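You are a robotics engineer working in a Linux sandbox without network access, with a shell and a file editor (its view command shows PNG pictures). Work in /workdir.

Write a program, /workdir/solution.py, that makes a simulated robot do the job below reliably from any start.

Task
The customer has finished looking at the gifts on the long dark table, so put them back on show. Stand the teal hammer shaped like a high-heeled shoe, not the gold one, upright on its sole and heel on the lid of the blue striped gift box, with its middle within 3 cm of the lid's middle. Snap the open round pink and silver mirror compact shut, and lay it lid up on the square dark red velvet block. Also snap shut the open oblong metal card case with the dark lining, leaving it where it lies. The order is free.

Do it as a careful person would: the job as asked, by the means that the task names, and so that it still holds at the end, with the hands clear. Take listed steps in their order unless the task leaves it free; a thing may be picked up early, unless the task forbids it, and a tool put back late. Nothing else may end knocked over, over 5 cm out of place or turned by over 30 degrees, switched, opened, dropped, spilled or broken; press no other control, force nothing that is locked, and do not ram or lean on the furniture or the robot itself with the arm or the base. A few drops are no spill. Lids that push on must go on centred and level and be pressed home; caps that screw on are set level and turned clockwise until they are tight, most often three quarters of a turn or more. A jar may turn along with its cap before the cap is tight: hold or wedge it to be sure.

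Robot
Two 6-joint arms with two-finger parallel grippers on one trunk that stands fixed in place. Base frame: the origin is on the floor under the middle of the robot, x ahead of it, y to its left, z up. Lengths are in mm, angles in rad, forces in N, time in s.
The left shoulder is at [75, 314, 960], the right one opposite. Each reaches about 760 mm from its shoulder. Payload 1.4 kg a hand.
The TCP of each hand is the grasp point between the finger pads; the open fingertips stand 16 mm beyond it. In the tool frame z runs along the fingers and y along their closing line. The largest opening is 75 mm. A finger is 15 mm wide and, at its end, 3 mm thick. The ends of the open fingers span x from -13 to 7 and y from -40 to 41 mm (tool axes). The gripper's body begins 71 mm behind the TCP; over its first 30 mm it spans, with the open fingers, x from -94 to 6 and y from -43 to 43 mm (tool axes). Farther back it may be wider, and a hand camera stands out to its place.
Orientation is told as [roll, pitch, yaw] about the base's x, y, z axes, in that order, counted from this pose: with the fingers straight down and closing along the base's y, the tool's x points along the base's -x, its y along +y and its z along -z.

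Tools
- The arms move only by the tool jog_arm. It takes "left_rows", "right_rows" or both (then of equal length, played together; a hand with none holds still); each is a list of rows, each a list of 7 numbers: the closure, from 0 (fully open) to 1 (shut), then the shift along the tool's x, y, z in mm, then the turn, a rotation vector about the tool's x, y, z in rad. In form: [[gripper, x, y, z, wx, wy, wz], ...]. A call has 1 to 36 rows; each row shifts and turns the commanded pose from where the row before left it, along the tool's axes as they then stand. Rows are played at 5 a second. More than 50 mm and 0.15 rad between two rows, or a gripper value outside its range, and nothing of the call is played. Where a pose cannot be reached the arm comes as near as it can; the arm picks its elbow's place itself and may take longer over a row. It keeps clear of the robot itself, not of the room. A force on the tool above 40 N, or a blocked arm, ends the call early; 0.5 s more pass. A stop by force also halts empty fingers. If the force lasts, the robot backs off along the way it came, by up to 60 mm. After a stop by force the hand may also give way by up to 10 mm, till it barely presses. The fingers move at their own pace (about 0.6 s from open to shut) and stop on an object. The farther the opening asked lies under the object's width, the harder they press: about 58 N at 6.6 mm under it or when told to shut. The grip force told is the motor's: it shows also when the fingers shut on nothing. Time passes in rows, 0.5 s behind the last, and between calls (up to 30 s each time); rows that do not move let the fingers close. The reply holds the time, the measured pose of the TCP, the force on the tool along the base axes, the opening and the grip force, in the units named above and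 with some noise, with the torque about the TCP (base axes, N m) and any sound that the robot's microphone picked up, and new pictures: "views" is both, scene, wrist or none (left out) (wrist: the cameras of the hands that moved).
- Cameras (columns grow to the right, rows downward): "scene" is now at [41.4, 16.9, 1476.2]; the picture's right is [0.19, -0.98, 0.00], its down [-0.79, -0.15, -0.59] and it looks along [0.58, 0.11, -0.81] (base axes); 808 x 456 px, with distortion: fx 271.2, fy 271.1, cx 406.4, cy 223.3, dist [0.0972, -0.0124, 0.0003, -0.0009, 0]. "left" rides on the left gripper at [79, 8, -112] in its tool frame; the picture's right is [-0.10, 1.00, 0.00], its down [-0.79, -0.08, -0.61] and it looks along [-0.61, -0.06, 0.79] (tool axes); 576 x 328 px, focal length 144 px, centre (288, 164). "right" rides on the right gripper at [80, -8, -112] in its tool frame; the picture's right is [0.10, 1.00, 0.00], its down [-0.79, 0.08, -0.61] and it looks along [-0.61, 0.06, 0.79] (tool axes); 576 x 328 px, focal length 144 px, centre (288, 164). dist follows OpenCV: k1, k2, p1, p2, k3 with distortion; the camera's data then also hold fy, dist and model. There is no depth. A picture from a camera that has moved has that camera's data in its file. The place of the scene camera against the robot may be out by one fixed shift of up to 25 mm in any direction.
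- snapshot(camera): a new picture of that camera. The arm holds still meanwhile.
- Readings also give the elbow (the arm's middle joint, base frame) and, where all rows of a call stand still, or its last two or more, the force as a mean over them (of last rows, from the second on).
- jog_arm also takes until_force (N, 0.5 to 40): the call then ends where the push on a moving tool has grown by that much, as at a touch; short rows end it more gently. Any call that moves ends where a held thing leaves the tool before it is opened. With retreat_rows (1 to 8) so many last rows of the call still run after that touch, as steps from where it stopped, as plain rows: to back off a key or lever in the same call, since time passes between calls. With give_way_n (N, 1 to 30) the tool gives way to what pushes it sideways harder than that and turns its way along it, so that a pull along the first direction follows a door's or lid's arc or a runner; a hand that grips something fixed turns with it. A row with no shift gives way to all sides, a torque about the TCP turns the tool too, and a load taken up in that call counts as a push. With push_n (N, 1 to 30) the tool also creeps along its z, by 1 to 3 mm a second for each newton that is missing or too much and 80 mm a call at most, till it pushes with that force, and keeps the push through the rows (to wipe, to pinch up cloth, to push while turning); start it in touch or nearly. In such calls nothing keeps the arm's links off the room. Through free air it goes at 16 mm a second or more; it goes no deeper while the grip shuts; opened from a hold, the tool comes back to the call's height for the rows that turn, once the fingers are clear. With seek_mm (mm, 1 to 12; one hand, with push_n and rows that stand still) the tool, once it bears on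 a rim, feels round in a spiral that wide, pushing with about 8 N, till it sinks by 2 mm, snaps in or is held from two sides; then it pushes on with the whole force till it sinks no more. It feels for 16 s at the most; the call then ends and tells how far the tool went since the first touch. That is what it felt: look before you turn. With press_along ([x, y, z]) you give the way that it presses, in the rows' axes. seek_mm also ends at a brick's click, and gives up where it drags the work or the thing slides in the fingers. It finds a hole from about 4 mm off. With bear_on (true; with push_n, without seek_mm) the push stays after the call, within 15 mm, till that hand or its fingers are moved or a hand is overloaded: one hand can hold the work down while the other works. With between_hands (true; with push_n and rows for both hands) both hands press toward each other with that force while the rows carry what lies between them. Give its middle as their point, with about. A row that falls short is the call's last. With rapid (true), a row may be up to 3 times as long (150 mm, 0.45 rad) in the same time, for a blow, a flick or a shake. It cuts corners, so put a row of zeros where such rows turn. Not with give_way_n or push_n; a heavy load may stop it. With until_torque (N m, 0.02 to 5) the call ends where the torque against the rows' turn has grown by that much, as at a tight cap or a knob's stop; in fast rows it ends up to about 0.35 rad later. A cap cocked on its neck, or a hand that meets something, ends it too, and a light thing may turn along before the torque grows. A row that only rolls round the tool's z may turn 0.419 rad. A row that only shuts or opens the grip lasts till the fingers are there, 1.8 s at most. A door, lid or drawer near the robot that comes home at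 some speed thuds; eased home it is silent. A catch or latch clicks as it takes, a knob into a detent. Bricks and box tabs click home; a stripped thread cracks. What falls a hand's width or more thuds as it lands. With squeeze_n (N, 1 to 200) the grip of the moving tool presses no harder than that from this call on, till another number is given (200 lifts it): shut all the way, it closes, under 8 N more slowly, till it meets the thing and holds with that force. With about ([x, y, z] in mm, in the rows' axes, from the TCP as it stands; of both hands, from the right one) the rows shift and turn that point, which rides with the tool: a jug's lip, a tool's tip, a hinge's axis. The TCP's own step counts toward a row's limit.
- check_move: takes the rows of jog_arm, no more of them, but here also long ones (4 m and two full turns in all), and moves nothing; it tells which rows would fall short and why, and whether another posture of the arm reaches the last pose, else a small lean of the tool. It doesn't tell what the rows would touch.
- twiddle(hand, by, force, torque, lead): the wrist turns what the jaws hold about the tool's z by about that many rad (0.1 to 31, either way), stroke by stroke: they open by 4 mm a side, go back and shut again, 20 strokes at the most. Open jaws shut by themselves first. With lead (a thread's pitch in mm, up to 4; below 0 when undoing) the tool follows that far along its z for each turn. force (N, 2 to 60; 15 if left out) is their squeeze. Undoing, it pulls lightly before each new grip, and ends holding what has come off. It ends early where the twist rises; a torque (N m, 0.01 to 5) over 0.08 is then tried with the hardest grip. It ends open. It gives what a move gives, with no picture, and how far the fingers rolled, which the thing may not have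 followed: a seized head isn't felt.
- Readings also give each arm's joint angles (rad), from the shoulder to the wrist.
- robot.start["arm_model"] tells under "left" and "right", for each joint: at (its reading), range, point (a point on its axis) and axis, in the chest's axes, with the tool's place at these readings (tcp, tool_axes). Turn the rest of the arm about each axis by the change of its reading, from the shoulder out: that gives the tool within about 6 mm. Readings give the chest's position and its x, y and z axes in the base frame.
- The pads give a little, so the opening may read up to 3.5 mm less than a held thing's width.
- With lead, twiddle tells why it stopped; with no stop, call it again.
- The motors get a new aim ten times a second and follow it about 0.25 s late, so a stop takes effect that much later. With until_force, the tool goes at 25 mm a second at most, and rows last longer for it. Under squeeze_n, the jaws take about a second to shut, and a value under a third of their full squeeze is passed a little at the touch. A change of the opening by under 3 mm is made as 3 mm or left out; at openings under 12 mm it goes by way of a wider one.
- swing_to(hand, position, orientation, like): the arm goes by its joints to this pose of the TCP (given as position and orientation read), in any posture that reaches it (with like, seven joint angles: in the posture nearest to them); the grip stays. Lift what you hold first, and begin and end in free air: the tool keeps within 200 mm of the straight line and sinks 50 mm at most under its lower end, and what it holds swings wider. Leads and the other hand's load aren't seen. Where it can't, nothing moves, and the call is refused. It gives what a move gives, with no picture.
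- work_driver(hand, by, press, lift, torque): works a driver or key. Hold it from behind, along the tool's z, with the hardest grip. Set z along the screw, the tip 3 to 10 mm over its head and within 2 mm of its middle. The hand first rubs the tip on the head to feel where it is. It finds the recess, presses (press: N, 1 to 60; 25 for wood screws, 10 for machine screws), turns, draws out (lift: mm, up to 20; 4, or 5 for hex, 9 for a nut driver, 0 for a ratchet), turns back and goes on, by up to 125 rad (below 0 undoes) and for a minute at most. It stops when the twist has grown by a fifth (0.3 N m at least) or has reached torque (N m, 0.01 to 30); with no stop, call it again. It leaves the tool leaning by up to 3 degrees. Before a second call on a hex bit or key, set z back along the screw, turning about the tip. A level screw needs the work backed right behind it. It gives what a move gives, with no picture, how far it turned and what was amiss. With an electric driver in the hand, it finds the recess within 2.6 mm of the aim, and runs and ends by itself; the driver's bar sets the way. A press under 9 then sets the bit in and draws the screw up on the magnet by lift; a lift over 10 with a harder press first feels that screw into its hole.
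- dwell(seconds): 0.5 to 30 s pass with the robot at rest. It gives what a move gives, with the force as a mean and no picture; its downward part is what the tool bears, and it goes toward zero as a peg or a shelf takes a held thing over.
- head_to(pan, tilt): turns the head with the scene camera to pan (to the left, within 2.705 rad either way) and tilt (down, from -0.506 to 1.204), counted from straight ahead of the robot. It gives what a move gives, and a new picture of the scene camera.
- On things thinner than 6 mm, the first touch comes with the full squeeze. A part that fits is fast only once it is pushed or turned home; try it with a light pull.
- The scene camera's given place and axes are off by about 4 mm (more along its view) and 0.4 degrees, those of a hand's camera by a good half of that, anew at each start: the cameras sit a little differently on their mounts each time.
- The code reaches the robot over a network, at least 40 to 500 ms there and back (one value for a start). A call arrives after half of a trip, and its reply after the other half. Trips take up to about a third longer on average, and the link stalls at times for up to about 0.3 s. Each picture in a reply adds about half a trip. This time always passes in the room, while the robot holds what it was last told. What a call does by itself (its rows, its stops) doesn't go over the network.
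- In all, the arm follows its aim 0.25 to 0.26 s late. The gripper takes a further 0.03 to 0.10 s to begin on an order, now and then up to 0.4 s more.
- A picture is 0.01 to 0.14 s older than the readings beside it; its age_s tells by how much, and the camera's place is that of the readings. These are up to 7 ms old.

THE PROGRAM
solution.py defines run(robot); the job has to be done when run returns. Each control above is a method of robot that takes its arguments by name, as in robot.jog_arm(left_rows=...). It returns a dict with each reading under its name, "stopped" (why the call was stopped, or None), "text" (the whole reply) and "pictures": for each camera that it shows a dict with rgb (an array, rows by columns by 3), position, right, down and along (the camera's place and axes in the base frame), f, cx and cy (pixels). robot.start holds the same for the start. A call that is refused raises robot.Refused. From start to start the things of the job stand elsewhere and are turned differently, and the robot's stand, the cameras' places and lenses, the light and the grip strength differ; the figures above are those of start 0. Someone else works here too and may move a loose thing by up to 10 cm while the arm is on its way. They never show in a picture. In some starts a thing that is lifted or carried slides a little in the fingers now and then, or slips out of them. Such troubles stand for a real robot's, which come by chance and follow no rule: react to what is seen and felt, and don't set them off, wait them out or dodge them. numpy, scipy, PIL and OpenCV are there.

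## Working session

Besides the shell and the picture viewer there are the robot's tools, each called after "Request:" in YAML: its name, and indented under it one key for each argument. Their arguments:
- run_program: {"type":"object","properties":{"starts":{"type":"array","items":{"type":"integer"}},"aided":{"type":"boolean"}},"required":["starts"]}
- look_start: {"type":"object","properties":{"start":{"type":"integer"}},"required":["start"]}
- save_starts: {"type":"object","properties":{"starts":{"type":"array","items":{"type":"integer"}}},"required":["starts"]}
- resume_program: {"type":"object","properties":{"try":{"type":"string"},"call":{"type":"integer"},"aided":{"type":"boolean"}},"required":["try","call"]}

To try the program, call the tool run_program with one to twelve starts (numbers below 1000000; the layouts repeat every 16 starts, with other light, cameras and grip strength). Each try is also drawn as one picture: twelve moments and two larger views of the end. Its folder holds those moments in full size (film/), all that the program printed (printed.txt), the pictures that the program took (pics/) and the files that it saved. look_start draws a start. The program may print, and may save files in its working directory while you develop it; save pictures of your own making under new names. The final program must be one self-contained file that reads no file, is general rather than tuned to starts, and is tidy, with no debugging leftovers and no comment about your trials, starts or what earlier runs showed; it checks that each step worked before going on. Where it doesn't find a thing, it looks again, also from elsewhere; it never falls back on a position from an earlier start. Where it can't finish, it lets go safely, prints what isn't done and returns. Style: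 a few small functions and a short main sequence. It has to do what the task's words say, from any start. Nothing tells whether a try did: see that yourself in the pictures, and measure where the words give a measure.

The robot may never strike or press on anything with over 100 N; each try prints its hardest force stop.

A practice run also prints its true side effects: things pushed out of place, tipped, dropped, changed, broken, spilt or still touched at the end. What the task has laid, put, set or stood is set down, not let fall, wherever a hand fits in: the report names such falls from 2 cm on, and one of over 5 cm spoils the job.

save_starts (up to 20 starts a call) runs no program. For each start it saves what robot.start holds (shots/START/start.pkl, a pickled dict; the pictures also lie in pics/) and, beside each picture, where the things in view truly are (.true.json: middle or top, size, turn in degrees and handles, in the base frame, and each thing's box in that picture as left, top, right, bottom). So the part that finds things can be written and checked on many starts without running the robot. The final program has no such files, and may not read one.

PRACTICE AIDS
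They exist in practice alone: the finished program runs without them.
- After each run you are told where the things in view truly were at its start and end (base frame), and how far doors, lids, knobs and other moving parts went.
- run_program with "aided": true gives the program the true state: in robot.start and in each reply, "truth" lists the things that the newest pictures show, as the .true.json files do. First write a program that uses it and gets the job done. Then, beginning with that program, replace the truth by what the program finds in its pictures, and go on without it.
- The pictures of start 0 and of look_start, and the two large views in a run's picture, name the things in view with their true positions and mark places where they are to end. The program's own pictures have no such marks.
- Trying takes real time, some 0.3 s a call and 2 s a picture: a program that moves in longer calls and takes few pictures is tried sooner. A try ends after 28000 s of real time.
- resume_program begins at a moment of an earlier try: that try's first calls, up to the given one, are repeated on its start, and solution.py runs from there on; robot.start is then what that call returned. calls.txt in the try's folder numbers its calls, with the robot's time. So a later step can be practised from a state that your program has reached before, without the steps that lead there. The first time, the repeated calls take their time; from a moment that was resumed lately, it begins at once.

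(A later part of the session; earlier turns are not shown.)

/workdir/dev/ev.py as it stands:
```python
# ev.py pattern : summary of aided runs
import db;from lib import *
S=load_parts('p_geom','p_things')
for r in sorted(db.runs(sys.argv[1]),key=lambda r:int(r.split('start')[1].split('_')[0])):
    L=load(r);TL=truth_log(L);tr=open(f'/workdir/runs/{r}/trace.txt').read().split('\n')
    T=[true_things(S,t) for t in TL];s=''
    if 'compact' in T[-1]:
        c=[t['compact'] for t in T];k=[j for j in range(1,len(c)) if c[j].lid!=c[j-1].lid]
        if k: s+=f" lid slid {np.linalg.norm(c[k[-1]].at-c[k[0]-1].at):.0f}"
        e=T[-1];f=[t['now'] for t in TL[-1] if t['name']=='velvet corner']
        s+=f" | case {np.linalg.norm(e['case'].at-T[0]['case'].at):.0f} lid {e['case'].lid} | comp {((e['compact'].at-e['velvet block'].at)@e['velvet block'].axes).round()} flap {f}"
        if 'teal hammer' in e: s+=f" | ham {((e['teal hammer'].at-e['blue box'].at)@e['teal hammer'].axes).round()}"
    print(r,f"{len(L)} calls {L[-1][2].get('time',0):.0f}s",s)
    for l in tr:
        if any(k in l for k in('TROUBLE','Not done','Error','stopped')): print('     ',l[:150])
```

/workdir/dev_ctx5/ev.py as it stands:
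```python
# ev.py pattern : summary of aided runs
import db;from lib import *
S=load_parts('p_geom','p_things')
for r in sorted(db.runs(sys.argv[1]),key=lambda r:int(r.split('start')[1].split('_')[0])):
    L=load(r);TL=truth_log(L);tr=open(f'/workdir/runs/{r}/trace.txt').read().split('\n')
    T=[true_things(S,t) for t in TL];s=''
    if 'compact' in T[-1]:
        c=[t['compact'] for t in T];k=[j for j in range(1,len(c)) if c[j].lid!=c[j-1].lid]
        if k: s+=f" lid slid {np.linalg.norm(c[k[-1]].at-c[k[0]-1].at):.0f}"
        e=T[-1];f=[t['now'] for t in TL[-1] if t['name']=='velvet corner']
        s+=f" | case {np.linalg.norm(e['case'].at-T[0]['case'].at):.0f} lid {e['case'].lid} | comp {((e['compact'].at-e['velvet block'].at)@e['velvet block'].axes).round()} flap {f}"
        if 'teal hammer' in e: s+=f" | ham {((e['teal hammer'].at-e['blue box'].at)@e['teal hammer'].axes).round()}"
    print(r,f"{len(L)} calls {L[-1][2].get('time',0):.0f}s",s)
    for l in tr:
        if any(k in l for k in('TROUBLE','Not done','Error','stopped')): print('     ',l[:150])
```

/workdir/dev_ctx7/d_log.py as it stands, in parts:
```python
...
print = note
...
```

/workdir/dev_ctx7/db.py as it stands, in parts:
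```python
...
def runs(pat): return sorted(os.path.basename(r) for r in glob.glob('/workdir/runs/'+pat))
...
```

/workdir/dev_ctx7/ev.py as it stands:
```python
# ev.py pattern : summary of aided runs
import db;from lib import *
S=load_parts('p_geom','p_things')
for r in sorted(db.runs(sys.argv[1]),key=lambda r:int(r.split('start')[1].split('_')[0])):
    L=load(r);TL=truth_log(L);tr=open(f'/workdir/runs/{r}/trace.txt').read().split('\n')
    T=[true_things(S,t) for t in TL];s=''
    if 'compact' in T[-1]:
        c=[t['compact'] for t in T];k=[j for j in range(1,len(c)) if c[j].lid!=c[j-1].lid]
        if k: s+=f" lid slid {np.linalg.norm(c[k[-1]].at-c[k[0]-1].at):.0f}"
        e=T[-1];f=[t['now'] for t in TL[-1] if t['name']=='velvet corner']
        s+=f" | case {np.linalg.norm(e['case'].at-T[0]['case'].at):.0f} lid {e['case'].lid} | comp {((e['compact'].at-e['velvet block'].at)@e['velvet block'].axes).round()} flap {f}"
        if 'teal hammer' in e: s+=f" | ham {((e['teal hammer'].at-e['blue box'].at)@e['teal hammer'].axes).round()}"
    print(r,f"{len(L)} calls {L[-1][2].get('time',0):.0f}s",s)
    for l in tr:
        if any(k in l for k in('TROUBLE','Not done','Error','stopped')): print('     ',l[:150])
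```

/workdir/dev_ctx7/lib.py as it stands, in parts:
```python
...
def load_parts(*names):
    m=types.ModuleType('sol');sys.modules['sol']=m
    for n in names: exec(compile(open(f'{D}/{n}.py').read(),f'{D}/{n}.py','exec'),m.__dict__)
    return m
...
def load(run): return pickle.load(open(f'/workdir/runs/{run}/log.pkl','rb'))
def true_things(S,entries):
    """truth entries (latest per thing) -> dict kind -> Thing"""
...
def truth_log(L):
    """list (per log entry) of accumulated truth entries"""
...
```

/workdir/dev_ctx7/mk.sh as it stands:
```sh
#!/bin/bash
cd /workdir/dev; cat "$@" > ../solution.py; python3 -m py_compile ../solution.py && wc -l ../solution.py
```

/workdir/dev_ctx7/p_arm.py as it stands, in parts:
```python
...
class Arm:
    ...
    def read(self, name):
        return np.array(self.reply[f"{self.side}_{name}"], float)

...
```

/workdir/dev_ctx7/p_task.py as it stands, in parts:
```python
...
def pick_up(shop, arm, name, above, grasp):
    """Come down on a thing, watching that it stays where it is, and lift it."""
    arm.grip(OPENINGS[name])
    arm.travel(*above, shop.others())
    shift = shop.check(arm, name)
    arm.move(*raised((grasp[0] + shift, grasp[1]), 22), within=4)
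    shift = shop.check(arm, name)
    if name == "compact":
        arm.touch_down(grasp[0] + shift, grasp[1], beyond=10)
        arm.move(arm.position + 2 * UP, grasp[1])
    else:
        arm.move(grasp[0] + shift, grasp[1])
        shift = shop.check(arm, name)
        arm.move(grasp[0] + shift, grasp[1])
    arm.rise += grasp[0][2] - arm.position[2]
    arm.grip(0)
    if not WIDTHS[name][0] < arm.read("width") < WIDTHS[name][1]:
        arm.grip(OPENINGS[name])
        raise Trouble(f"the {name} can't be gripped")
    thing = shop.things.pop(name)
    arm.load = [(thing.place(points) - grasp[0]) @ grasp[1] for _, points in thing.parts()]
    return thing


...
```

```bash
cd /workdir/dev && python3 ev.py '030*'; grep -v "^[0-9]* *\(survey\)" ../runs/030_start459/trace.txt | cut -c1-130 | sed -n '14,80p'; echo; grep -v "^[0-9]* *\(survey\|plan\)" ../runs/030_start432/trace.txt | cut -c1-130 | sed -n '1,70p'
```

```text
030_start403 184 calls 375s  lid slid 1 | case 2 lid 0 | comp [ 0. -2. 30.] flap [13.9] | ham [12.  3. 73.]
      48 TROUBLE the compact isn't where it was
030_start411 180 calls 354s  lid slid 15 | case 1 lid 0 | comp [-9. -1. 30.] flap [14.0] | ham [ 3.  1. 73.]
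030_start427 174 calls 367s  lid slid 14 | case 0 lid 0 | comp [-11.  -6.  30.] flap [13.9] | ham [ 5.  5. 73.]
030_start429 175 calls 355s  lid slid 1 | case 1 lid 0 | comp [-8. -1. 30.] flap [13.9] | ham [ 2.  7. 73.]
030_start431 174 calls 319s  lid slid 11 | case 0 lid 0 | comp [-5. -4. 30.] flap [14.0] | ham [ 9.  3. 73.]
030_start432 202 calls 377s  lid slid 9 | case 0 lid 0 | comp [-6. -6. 30.] flap [14.0] | ham [ 7.  1. 73.]
      151   ! stopped in row 3 (left hand): the held thing left the tool; the commanded pose is now the measured one
      151 TROUBLE it slipped out of the fingers
030_start443 172 calls 358s  lid slid 10 | case 2 lid 0 | comp [-9. -5. 30.] flap [14.0] | ham [ 7.  5. 73.]
030_start451 174 calls 382s  lid slid 3 | case 1 lid 0 | comp [ 2. -3. 30.] flap [13.9] | ham [ 9.  3. 73.]
030_start459 250 calls 529s  lid slid 5 | case 0 lid 0 | comp [ -5. -18.  30.] flap [14.0] | ham [-0.  4. 73.]
      99   ! stopped in row 2 (right hand): the held thing left the tool; the commanded pose is now the measured one
      100 TROUBLE the compact can't be gripped
      113 TROUBLE the compact isn't where it was
      142   ! stopped in row 3 (right hand): the held thing left the tool; the commanded pose is now the measured one
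      142 TROUBLE it slipped out of the fingers
030_start475 178 calls 363s  lid slid 15 | case 0 lid 0 | comp [-11.  -4.  30.] flap [14.0] | ham [ 5.  5. 73.]
75 spot compact compact (614 -140 760) yaw 112 lid 0 fit 0.87 shown 1.00 rise 0.0
78 spot block velvet block (697 -293 760) yaw 50 lid 0 fit 0.71 shown 1.00 rise 1.8
81 spot compact compact (614 -137 760) yaw 117 lid 0 fit 0.85 shown 1.00 rise 1.8
81 plan [ 607. -135.  772.] h-14 t45 [ 691. -297.  802.] h-30 t45
85 check compact [ 1.2 -4.   4. ]
88 check compact [ 0.5 -6.7  4.1]
95 touch 4.0 [5.  2.  5.3] w 71.9
99   ! stopped in row 2 (right hand): the held thing left the tool; the commanded pose is now the measured one
100 TROUBLE the compact can't be gripped
100 Setback with the compact: the compact can't be gripped.
105 spot compact compact (563 -122 760) yaw 106 lid 0 fit 0.73 shown 1.00 rise -10.9
109 spot compact compact (561 -113 760) yaw -146 lid 0 fit 0.83 shown 1.00 rise -10.9
109 plan [ 554. -116.  772.] h20 t45 [ 690. -299.  802.] h-15 t45
113 TROUBLE the compact isn't where it was
113 Setback with the compact: the compact isn't where it was.
118 spot compact compact (632 -63 760) yaw -158 lid 0 fit 0.82 shown 0.86 rise -10.9
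121 spot compact compact (640 -67 760) yaw -154 lid 0 fit 0.77 shown 1.00 rise -10.9
121 plan [636. -73. 772.] h52 t45 [ 691. -297.  802.] h-30 t45
125 check compact [-0.1 -0.3 -0.7]
127 check compact [-1.8  0.2 -3. ]
135 touch 1.6 [4.7 1.7 2.3] w 72.1
140 picked 52.9
142   ! stopped in row 3 (right hand): the held thing left the tool; the commanded pose is now the measured one
142 TROUBLE it slipped out of the fingers
144 Setback with the compact: it slipped out of the fingers.
155 spot compact compact (638 -65 760) yaw -148 lid 0 fit 0.83 shown 1.00 rise -10.9
155 plan [634. -71. 772.] h52 t45 [ 691. -297.  802.] h-30 t45
159 check compact [ 3.7 -3.4 -1.5]
161 check compact [ 3.  -3.2 -3.6]
169 touch 1.3 [1.  0.4 2.1] w 71.6
174 picked 52.7
177 plan [ 624. -130.  794.] h52 t45
183 spot block velvet block (691 -296 760) yaw 51 lid 0 fit 0.67 shown 1.00 rise -2.5
191 touch 5.8 [ 5.5 -0.4  7. ] w 52.4
198 spot compact compact (707 -308 790) yaw 123 lid 0 fit 0.67 shown 1.00 rise -2.5
204 spot box blue box (679 70 760) yaw -91 lid 0 fit 0.72 shown 0.98 rise -9.7
207 spot hammer teal hammer (542 382 760) yaw 0 lid 0 fit 0.73 shown 1.00 rise -3.4
207 plan [496. 382. 814.] h-0 t60 [655. 105. 887.] h-56 t60
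212 check hammer [ 2.  -1.7  6.6]
215 check hammer [ 1.8 -3.6  8.3]
217 check hammer [ 1.4 -3.9 10.1]
219 picked 28.2
223 plan [513. 352. 837.] h-0 t60
231 spot box blue box (677 71 760) yaw -92 lid 0 fit 0.71 shown 0.65 rise -10.2
238 touch 5.0 [ 3.5 -1.   4.4] w 28.1
246 spot hammer teal hammer (682 74 833) yaw -57 lid 0 fit 0.61 shown 1.00 rise -9.7

11 spot case case (382 200 760) yaw -90 lid 100 fit 0.87 shown 1.00 rise 1.0
15 check case [ 2.9  2.9 -0.4]
19 check case [ 1.8  2.5 -0.8]
29   ! click
33 touch -0.1 [ 0.8 -0.4  0.8] w 0.0
38 spot case case (383 202 760) yaw 90 lid 0 fit 0.73 shown 1.00 rise -2.8
45 spot compact compact (443 -104 760) yaw -108 lid 100 fit 0.79 shown 1.00 rise 0.0
49 check compact [ 1.3 -0.7  0.6]
53 check compact [ 0.6 -1.9  0.4]
65   ! click
67 touch 2.8 [1.5 0.6 3.4] w 0.0
72 spot compact compact (445 -114 760) yaw -106 lid 0 fit 0.72 shown 1.00 rise 0.0
76 spot block velvet block (604 -15 760) yaw -149 lid 0 fit 0.77 shown 1.00 rise 0.7
81 spot compact compact (445 -115 760) yaw -106 lid 0 fit 0.72 shown 1.00 rise 0.7
85 check compact [0.3 0.5 1.1]
88 check compact [-0.5  0.9 -0.1]
95 touch 4.5 [2.6 1.8 5.5] w 71.8
97 picked 52.8
103 MISS right [ 2.4  1.1 11.1]
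106 spot block velvet block (602 -14 760) yaw -150 lid 0 fit 0.68 shown 1.00 rise -0.6
113 touch 5.6 [2.5 2.1 7. ] w 52.8
124 spot compact compact (608 -9 790) yaw 81 lid 0 fit 0.83 shown 1.00 rise -0.6
131 spot box blue box (545 198 760) yaw -90 lid 0 fit 0.87 shown 0.96 rise -4.4
134 spot hammer teal hammer (523 512 760) yaw 0 lid 0 fit 0.73 shown 1.00 rise -2.0
138 check hammer [ 1.  -1.2  1.4]
141 check hammer [ 0.9 -2.9  1.5]
143 check hammer [ 0.7 -2.2  1.5]
149 picked 28.5
151   ! stopped in row 3 (left hand): the held thing left the tool; the commanded pose is now the measured one
151 TROUBLE it slipped out of the fingers
153 Setback with the hammer: it slipped out of the fingers.
158 spot hammer teal hammer (511 515 760) yaw -5 lid 0 fit 0.73 shown 1.00 rise -0.3
164 check hammer [ 2.4 -2.6  4.5]
167 check hammer [ 2.2 -4.5  5.3]
170 check hammer [ 2.5 -3.4  6.2]
172 picked 29.2
182 spot box blue box (541 197 760) yaw -92 lid 0 fit 0.88 shown 0.79 rise -5.0
190 touch -1.7 [ 1.2 -0.6 -0.9] w 29.2
199 spot hammer teal hammer (549 196 833) yaw -68 lid 0 fit 0.54 shown 1.00 rise -0.3
```

```bash
cd /workdir/dev && python3 - <<'E'
from lib import *
S=load_parts('p_geom','p_things','p_see','p_arm','p_task')
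L=load('030_start459');TL=truth_log(L)
for i in range(81,123):
    n,k,o=L[i];T=true_things(S,TL[i])['compact']
    rows=k.get('right_rows',[])
    print(i,n,len(rows),'g %.2f'%rows[-1][0] if rows else '',o['time'],np.round(o['right_position']),'w',o['right_width'],o['right_finger_force'],np.round(o['right_force']),list(o.get('pictures',{})),T.at.round(),round(T.yaw),o.get('heard',''),(o['stopped'] or '')[:40])
E
ls ../runs/030_start459 ../runs/030_start459/film; cat u2.py
```

```text
81 jog_arm 1 g 0.00 162.4 [ 535. -164.  914.] w 75.0 0.1 [-6. -1. -2.] ['right'] [ 605. -141.  760.] -245  
82 jog_arm 2 g 0.04 166.9 [ 535. -163.  913.] w 72.1 0.1 [-6. -1. -1.] [] [ 605. -141.  760.] -245  
83 jog_arm 17 g 0.04 171.1 [ 590. -130.  825.] w 72.1 0.1 [-3. -2.  2.] [] [ 605. -141.  760.] -245  
84 jog_arm 2 g 0.04 172.0 [ 590. -130.  822.] w 72.1 0.0 [-1. -1.  1.] [] [ 605. -141.  760.] -245  
85 jog_arm 1 g 0.04 172.8 [ 590. -130.  822.] w 72.1 0.0 [-0. -0.  2.] ['right'] [ 605. -141.  760.] -245  
86 jog_arm 4 g 0.04 174.4 [ 593. -137.  791.] w 72.1 0.1 [-5. -1.  2.] [] [ 605. -141.  760.] -245  
87 jog_arm 2 g 0.04 175.4 [ 604. -136.  796.] w 72.1 0.1 [-3. -1.  1.] [] [ 605. -141.  760.] -245  
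88 jog_arm 1 g 0.04 176.2 [ 604. -136.  796.] w 72.1 0.1 [-3. -0.  1.] ['right'] [ 605. -141.  760.] -245  
89 jog_arm 3 g 0.04 177.5 [ 604. -142.  783.] w 72.1 0.0 [-5. -1.  1.] [] [ 605. -141.  760.] -245  
90 jog_arm 2 g 0.04 178.5 [ 607. -141.  780.] w 72.1 0.0 [-6. -2.  1.] [] [ 605. -141.  760.] -245  
91 jog_arm 2 g 0.04 179.5 [ 611. -140.  781.] w 72.1 0.2 [-0.  0.  1.] [] [ 605. -141.  760.] -245  
92 jog_arm 2 g 0.04 180.5 [ 612. -139.  779.] w 72.1 0.0 [-2.  0.  2.] [] [ 605. -141.  760.] -245  
93 jog_arm 2 g 0.04 181.5 [ 612. -140.  779.] w 72.1 0.0 [-5. -1.  4.] [] [ 605. -141.  760.] -245  
94 jog_arm 2 g 0.04 182.5 [ 612. -139.  778.] w 72.1 0.3 [-6. -1.  5.] [] [ 605. -141.  760.] -245  
95 jog_arm 3 g 0.04 183.7 [ 612. -140.  780.] w 71.9 0.1 [4. 3. 0.] [] [ 605. -141.  760.] -245  
96 jog_arm 2 g 0.04 184.7 [ 610. -141.  779.] w 72.1 0.1 [-1.  1. -0.] [] [ 605. -141.  760.] -245  
97 jog_arm 2 g 0.04 185.7 [ 608. -143.  779.] w 72.1 0.0 [-5. -1.  2.] [] [ 605. -141.  760.] -245  
98 jog_arm 2 g 0.04 186.7 [ 612. -140.  783.] w 72.1 0.0 [-5. -2.  1.] [] [ 605. -141.  760.] -245  
99 jog_arm 2 g 1.00 187.8 [ 617. -140.  787.] w 0.0 38.6 [-1. -1.  2.] [] [ 561. -115.  760.] -152  stopped in row 2 (right hand): the held 
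100 jog_arm 2 g 0.04 189.2 [ 618. -140.  788.] w 72.1 0.1 [ 3. -0. -0.] [] [ 561. -115.  760.] -152  
101 jog_arm 7 g 0.04 191.2 [ 595. -136.  845.] w 72.1 0.0 [ 5.  0. -2.] [] [ 561. -115.  760.] -152  
102 jog_arm 2 g 0.00 193.0 [ 595. -137.  845.] w 75.0 0.1 [-0.  0.  0.] [] [ 561. -115.  760.] -152  
103 jog_arm 36 g 0.00 200.8 [ 569. -199.  896.] w 75.0 0.0 [ 1.  2. -0.] [] [ 561. -115.  760.] -152  
104 jog_arm 2 g 0.00 201.8 [ 570. -204.  889.] w 75.0 0.0 [-10.   1.  -1.] [] [ 561. -115.  760.] -152  
105 jog_arm 1 g 0.00 202.6 [ 570. -204.  889.] w 75.0 0.0 [-4. -0. -0.] ['right'] [ 561. -115.  760.] -152  
106 jog_arm 20 g 0.00 224.2 [ 515. -140.  874.] w 75.0 0.2 [8. 2. 0.] [] [ 561. -115.  760.] -152  
107 jog_arm 2 g 0.00 225.2 [ 515. -139.  882.] w 75.0 0.0 [ 1. -1. -2.] [] [ 561. -115.  760.] -152  
108 jog_arm 2 g 0.00 226.2 [ 516. -138.  888.] w 75.0 0.0 [ 2.  1. -1.] [] [ 561. -115.  760.] -152  
109 jog_arm 1 g 0.00 227.0 [ 516. -138.  888.] w 75.0 0.1 [ 2.  1. -1.] ['right'] [ 561. -115.  760.] -152  
110 jog_arm 2 g 0.04 231.6 [ 518. -137.  890.] w 72.1 0.1 [5. 1. 0.] [] [ 561. -115.  760.] -152  
111 jog_arm 19 g 0.04 236.0 [ 538. -123.  833.] w 72.1 0.0 [ 4.  1. -2.] [] [640. -63. 760.] -152  
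112 jog_arm 2 g 0.04 237.0 [ 536. -123.  833.] w 72.1 0.1 [ 4.  1. -2.] [] [640. -63. 760.] -152  
113 jog_arm 1 g 0.04 237.8 [ 536. -123.  833.] w 72.1 0.0 [ 4.  1. -2.] ['right'] [640. -63. 760.] -152  
114 jog_arm 7 g 0.04 239.9 [ 514. -131.  896.] w 72.1 0.1 [ 1.  1. -2.] [] [640. -63. 760.] -152  
115 jog_arm 2 g 0.00 240.9 [ 513. -131.  895.] w 75.0 0.0 [ 0. -1. -2.] [] [640. -63. 760.] -152  
116 jog_arm 25 g 0.00 246.6 [517. -96. 898.] w 75.0 0.1 [-6. -3. -0.] [] [640. -63. 760.] -152  
117 jog_arm 3 g 0.00 247.8 [514. -96. 887.] w 75.0 0.1 [-4. -2. -0.] [] [640. -63. 760.] -152  
118 jog_arm 1 g 0.00 248.7 [514. -96. 887.] w 75.0 0.0 [-4. -2.  0.] ['right'] [640. -63. 760.] -152  
119 jog_arm 35 g 0.00 274.9 [ 578. -120.  886.] w 75.0 0.0 [-4. -1. -0.] [] [640. -63. 760.] -152  
120 jog_arm 2 g 0.00 275.9 [ 580. -122.  886.] w 75.0 0.0 [ 1. -0.  2.] [] [640. -63. 760.] -152  
121 jog_arm 1 g 0.00 276.7 [ 580. -122.  886.] w 75.0 0.0 [-4. -1.  1.] ['right'] [640. -63. 760.] -152  
122 jog_arm 2 g 0.04 281.4 [ 580. -122.  886.] w 72.1 0.1 [0. 0. 0.] [] [640. -63. 760.] -152  
../runs/030_start459:
calls.txt
film
film.png
log.pkl
notes.pkl
pics
printed.txt
solution.py
trace.txt

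../runs/030_start459/film:
00_0s.png
01_39s.png
02_62s.png
03_93s.png
04_121s.png
05_150s.png
06_180s.png
07_237s.png
08_307s.png
09_367s.png
10_431s.png
11_529s.png
# u2.py run:from:to ... : picture sequences
import sys,glob,cv2,numpy as np,os
rows=[]
for a in sys.argv[1:]:
    r,f,t=a.split(':');d=glob.glob(f'/workdir/runs/{r}')[0]
    P=sorted(glob.glob(d+'/pics/*.png'))[int(f):int(t) if t else None];row=[]
    for p in P:
        im=cv2.resize(cv2.imread(p)[0:260,138:438],(150,130),interpolation=cv2.INTER_AREA)
        cv2.putText(im,d.split('start')[1]+' '+os.path.basename(p)[:5],(2,12),0,0.4,(0,255,255),1);row.append(im)
    while len(row)%9:row.append(row[0]*0)
    rows+=[np.hstack(row[i:i+9]) for i in range(0,len(row),9)]
cv2.imwrite('/workdir/v/a.png',np.vstack(rows))
```

```bash
cd /workdir/dev && cat > u18.py <<'E'
# u18.py pattern... : height of the compact grip over the table touch
import db;from lib import *
S=load_parts('p_geom','p_things','p_see','p_arm','p_task')
for run in [r for p in sys.argv[1:] for r in db.runs(p)]:
    L=load(run);tr=open(f'../runs/{run}/trace.txt').read().split('\n');TL=truth_log(L)
    for l in tr:
        w=l.split()
        if len(w)>2 and w[1]=='touch' and 68<float(w[-1])<74:
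            i=int(w[0]);side=[s for s in('left','right') if s+'_rows' in L[i][1]][0]
            j=next((j for j in range(i,len(L)) if L[j][1].get(side+'_rows',[[0]])[-1][0]==1),None)
            if j is None: continue
            P=lambda k:np.array(L[k][2][side+'_position']);z0=P(i-1)
            tilt=np.degrees(np.hypot(*L[j][2][side+'_orientation'][:2]))
            T=[true_things(S,TL[k]).get('compact') for k in (j-1,j)]
            print(run[:3]+run[9:].rjust(4),'tilt %2.0f'%tilt,'n',j-i-1,'dz',*['%4.1f'%(P(k)-z0)[2] for k in(i,j-1,j)],'drift',(P(j)-P(j-1)).round(0),'w',L[j][2][side+'_width'],'moved',(T[1].at-T[0].at).round() if T[0] else '')
E
python3 u18.py '030*' '029*' '024*' '017*' '016*'
```

```text
030 411 tilt 47 n 5 dz  1.5  2.9  3.1 drift [-0.  1.  0.] w 52.6 moved [ 3. -2.  0.]
030 427 tilt 47 n 3 dz  1.0  3.9  3.3 drift [-0.  0. -1.] w 52.5 moved [ 4. -2.  0.]
030 429 tilt 44 n 3 dz  0.8  2.3  2.1 drift [-0.  0. -0.] w 52.4 moved [0. 1. 0.]
030 431 tilt 43 n 5 dz  0.5  1.2  1.4 drift [ 0. -0.  0.] w 52.2 moved [1. 1. 0.]
030 432 tilt 46 n 1 dz  1.0  1.2  1.2 drift [0. 0. 0.] w 52.8 moved [ 1. -2.  0.]
030 443 tilt 47 n 1 dz  0.9  1.1  1.0 drift [ 0. -0. -0.] w 52.6 moved [0. 0. 0.]
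030 459 tilt 46 n 3 dz  1.3  4.6  9.1 drift [6. 0. 4.] w 0.0 moved [-44.  26.   0.]
030 459 tilt 47 n 4 dz  0.7  1.4  1.5 drift [-0.  0.  0.] w 52.9 moved [ 4. -2.  0.]
030 459 tilt 47 n 4 dz  0.8  2.7  2.4 drift [-0.  0. -0.] w 52.7 moved [ 2. -2.  0.]
030 475 tilt 47 n 1 dz  1.4  1.5  1.7 drift [-0.  0.  0.] w 52.8 moved [0. 0. 0.]
029 219 tilt 47 n 1 dz  1.0  1.2  0.9 drift [-1.  0. -0.] w 53.1 moved [ 1. -1.  0.]
029 300 tilt  3 n 1 dz  0.3  0.6  0.5 drift [ 0. -0. -0.] w 52.8 moved [0. 0. 0.]
029 301 tilt 45 n 1 dz  0.5  0.7  0.8 drift [-1.  0.  0.] w 52.0 moved [ 1. -2.  0.]
029 304 tilt 41 n 1 dz  1.0  1.2  1.2 drift [-0.  1.  0.] w 52.8 moved [ 2. -4.  0.]
029 305 tilt 22 n 2 dz  0.9  2.2  2.3 drift [ 0. -0.  0.] w 52.9 moved [-1.  1.  0.]
029 307 tilt 44 n 1 dz  0.9  1.2  2.4 drift [2. 0. 1.] w 52.6 moved [1. 2. 0.]
024 219 tilt 45 n 1 dz  0.9  1.0  1.4 drift [-2. -1.  0.] w 52.8 moved [1. 2. 0.]
024 301 tilt 44 n 5 dz  1.1  1.8  1.8 drift [0. 0. 0.] w 51.3 moved [ 1. -3.  0.]
024 302 tilt 32 n 5 dz  1.0  1.5  1.6 drift [-1. -0.  0.] w 52.7 moved [ 3. -3.  0.]
024 303 tilt 43 n 2 dz  0.7  1.3  1.3 drift [ 0. -0.  0.] w 52.1 moved [0. 1. 0.]
024 305 tilt 22 n 5 dz  1.1  3.3  3.3 drift [-0.  0.  0.] w 52.9 moved [3. 0. 0.]
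017  40 tilt 11 n 1 dz  0.5  0.6  0.6 drift [-0.  0.  0.] w 52.5 moved [0. 0. 0.]
017  47 tilt 44 n 1 dz  0.7  0.9  1.0 drift [-0.  0.  0.] w 52.2 moved [0. 1. 0.]
017  48 tilt 46 n 1 dz  1.0  1.1  1.2 drift [0. 0. 0.] w 52.7 moved [-1.  1.  0.]
017  49 tilt 22 n 5 dz  0.8  1.5  1.6 drift [-1. -1.  0.] w 52.8 moved [-1.  2.  0.]
017  50 tilt 29 n 4 dz  0.7  0.8  1.8 drift [ 5. -0.  1.] w 52.6 moved [3. 1. 0.]
017  52 tilt 44 n 1 dz  1.4  1.7  1.8 drift [-1.  0.  0.] w 52.7 moved [-1.  1.  0.]
017  53 tilt 45 n 3 dz  0.6  1.1  1.3 drift [0. 0. 0.] w 52.9 moved [0. 0. 0.]
017  54 tilt 37 n 1 dz  1.1  1.2  1.2 drift [ 0. -0.  0.] w 52.5 moved [ 1. -1.  0.]
017  55 tilt 46 n 1 dz  1.2  1.4  1.4 drift [ 0. -0.  0.] w 52.8 moved [ 0. -1.  0.]
017  55 tilt 45 n 5 dz  1.1  1.7  1.6 drift [-0. -0. -0.] w 52.5 moved [-1.  2.  0.]
017  56 tilt 11 n 1 dz  1.0  1.2  1.3 drift [2. 0. 0.] w 52.6 moved [1. 0. 0.]
017  61 tilt 45 n 1 dz  0.7  0.8  0.9 drift [-0.  1.  0.] w 52.2 moved [ 5. -5.  0.]
017  61 tilt 45 n 1 dz  0.9  1.2  1.0 drift [ 0. -1. -0.] w 52.9 moved [ 0. -1.  0.]
017  61 tilt 45 n 4 dz  0.4  2.4  3.0 drift [1. 1. 1.] w 52.5 moved [0. 2. 0.]
016  33 tilt 22 n 4 dz  0.7  2.8  3.3 drift [ 1. -0.  0.] w 52.6 moved [0. 0. 0.]
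016  34 tilt 28 n 1 dz  0.5  0.6  1.4 drift [4. 0. 1.] w 52.9 moved [ 3. -2.  0.]
016  36 tilt 44 n 1 dz  1.4  1.6  2.0 drift [2. 1. 0.] w 52.7 moved [0. 1. 0.]
016  36 tilt 44 n 1 dz  1.0  1.2  1.2 drift [-0.  0.  0.] w 52.1 moved [0. 0. 0.]
016  40 tilt 12 n 1 dz  0.8  1.0  0.9 drift [-0. -0. -0.] w 52.8 moved [ 0. -2.  0.]
016  41 tilt 26 n 1 dz  0.9  1.0  1.0 drift [-0. -1.  0.] w 52.6 moved [-2.  4.  0.]
016  42 tilt 22 n 4 dz  0.8  2.5  2.5 drift [0. 0. 0.] w 52.6 moved [ 1. -3.  0.]
016  46 tilt 33 n 2 dz  1.1  1.3  2.2 drift [2. 2. 1.] w 52.6 moved [0. 0. 0.]
016  47 tilt 44 n 1 dz  0.6  0.7  0.8 drift [-0. -0.  0.] w 52.2 moved [2. 3. 0.]
016  51 tilt 44 n 2 dz  1.1  1.4  1.2 drift [-0.  0. -0.] w 51.9 moved [ 0. -1.  0.]
016  61 tilt 44 n 1 dz  1.1  1.3  1.5 drift [-0.  0.  0.] w 52.0 moved [ 5. -5.  0.]
```

```bash
cd /workdir/dev && sed -i 's/        arm.move(arm.position + 2 \* UP, grasp\[1\])/        arm.glide(arm.position + 2 * UP, grasp[1])/' p_task.py && grep -n "2 \* UP" p_task.py && ./mk.sh p_geom.py p_things.py p_see.py p_arm.py p_task.py && awk 'length>120' ../solution.py | wc -l; grep -n "print\|open(\|pickle\|truth" ../solution.py; python3 -m pyflakes ../solution.py 2>&1 | head; cp ../solution.py /workdir/dev_ctx7/solution_031.py
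```

```text
271:        arm.glide(arm.position + 2 * UP, grasp[1])
319:        lifted = start + 22 * UP, grasp[1]
1099 ../solution.py
0
64:# its footprint; x runs from heel to toe, or from the hinge to the catch.
1083:            print(f"Setback with the {name}: {trouble}.")
1097:            print(f"Not done: {job}.")
python3.13: No module named pyflakes
```

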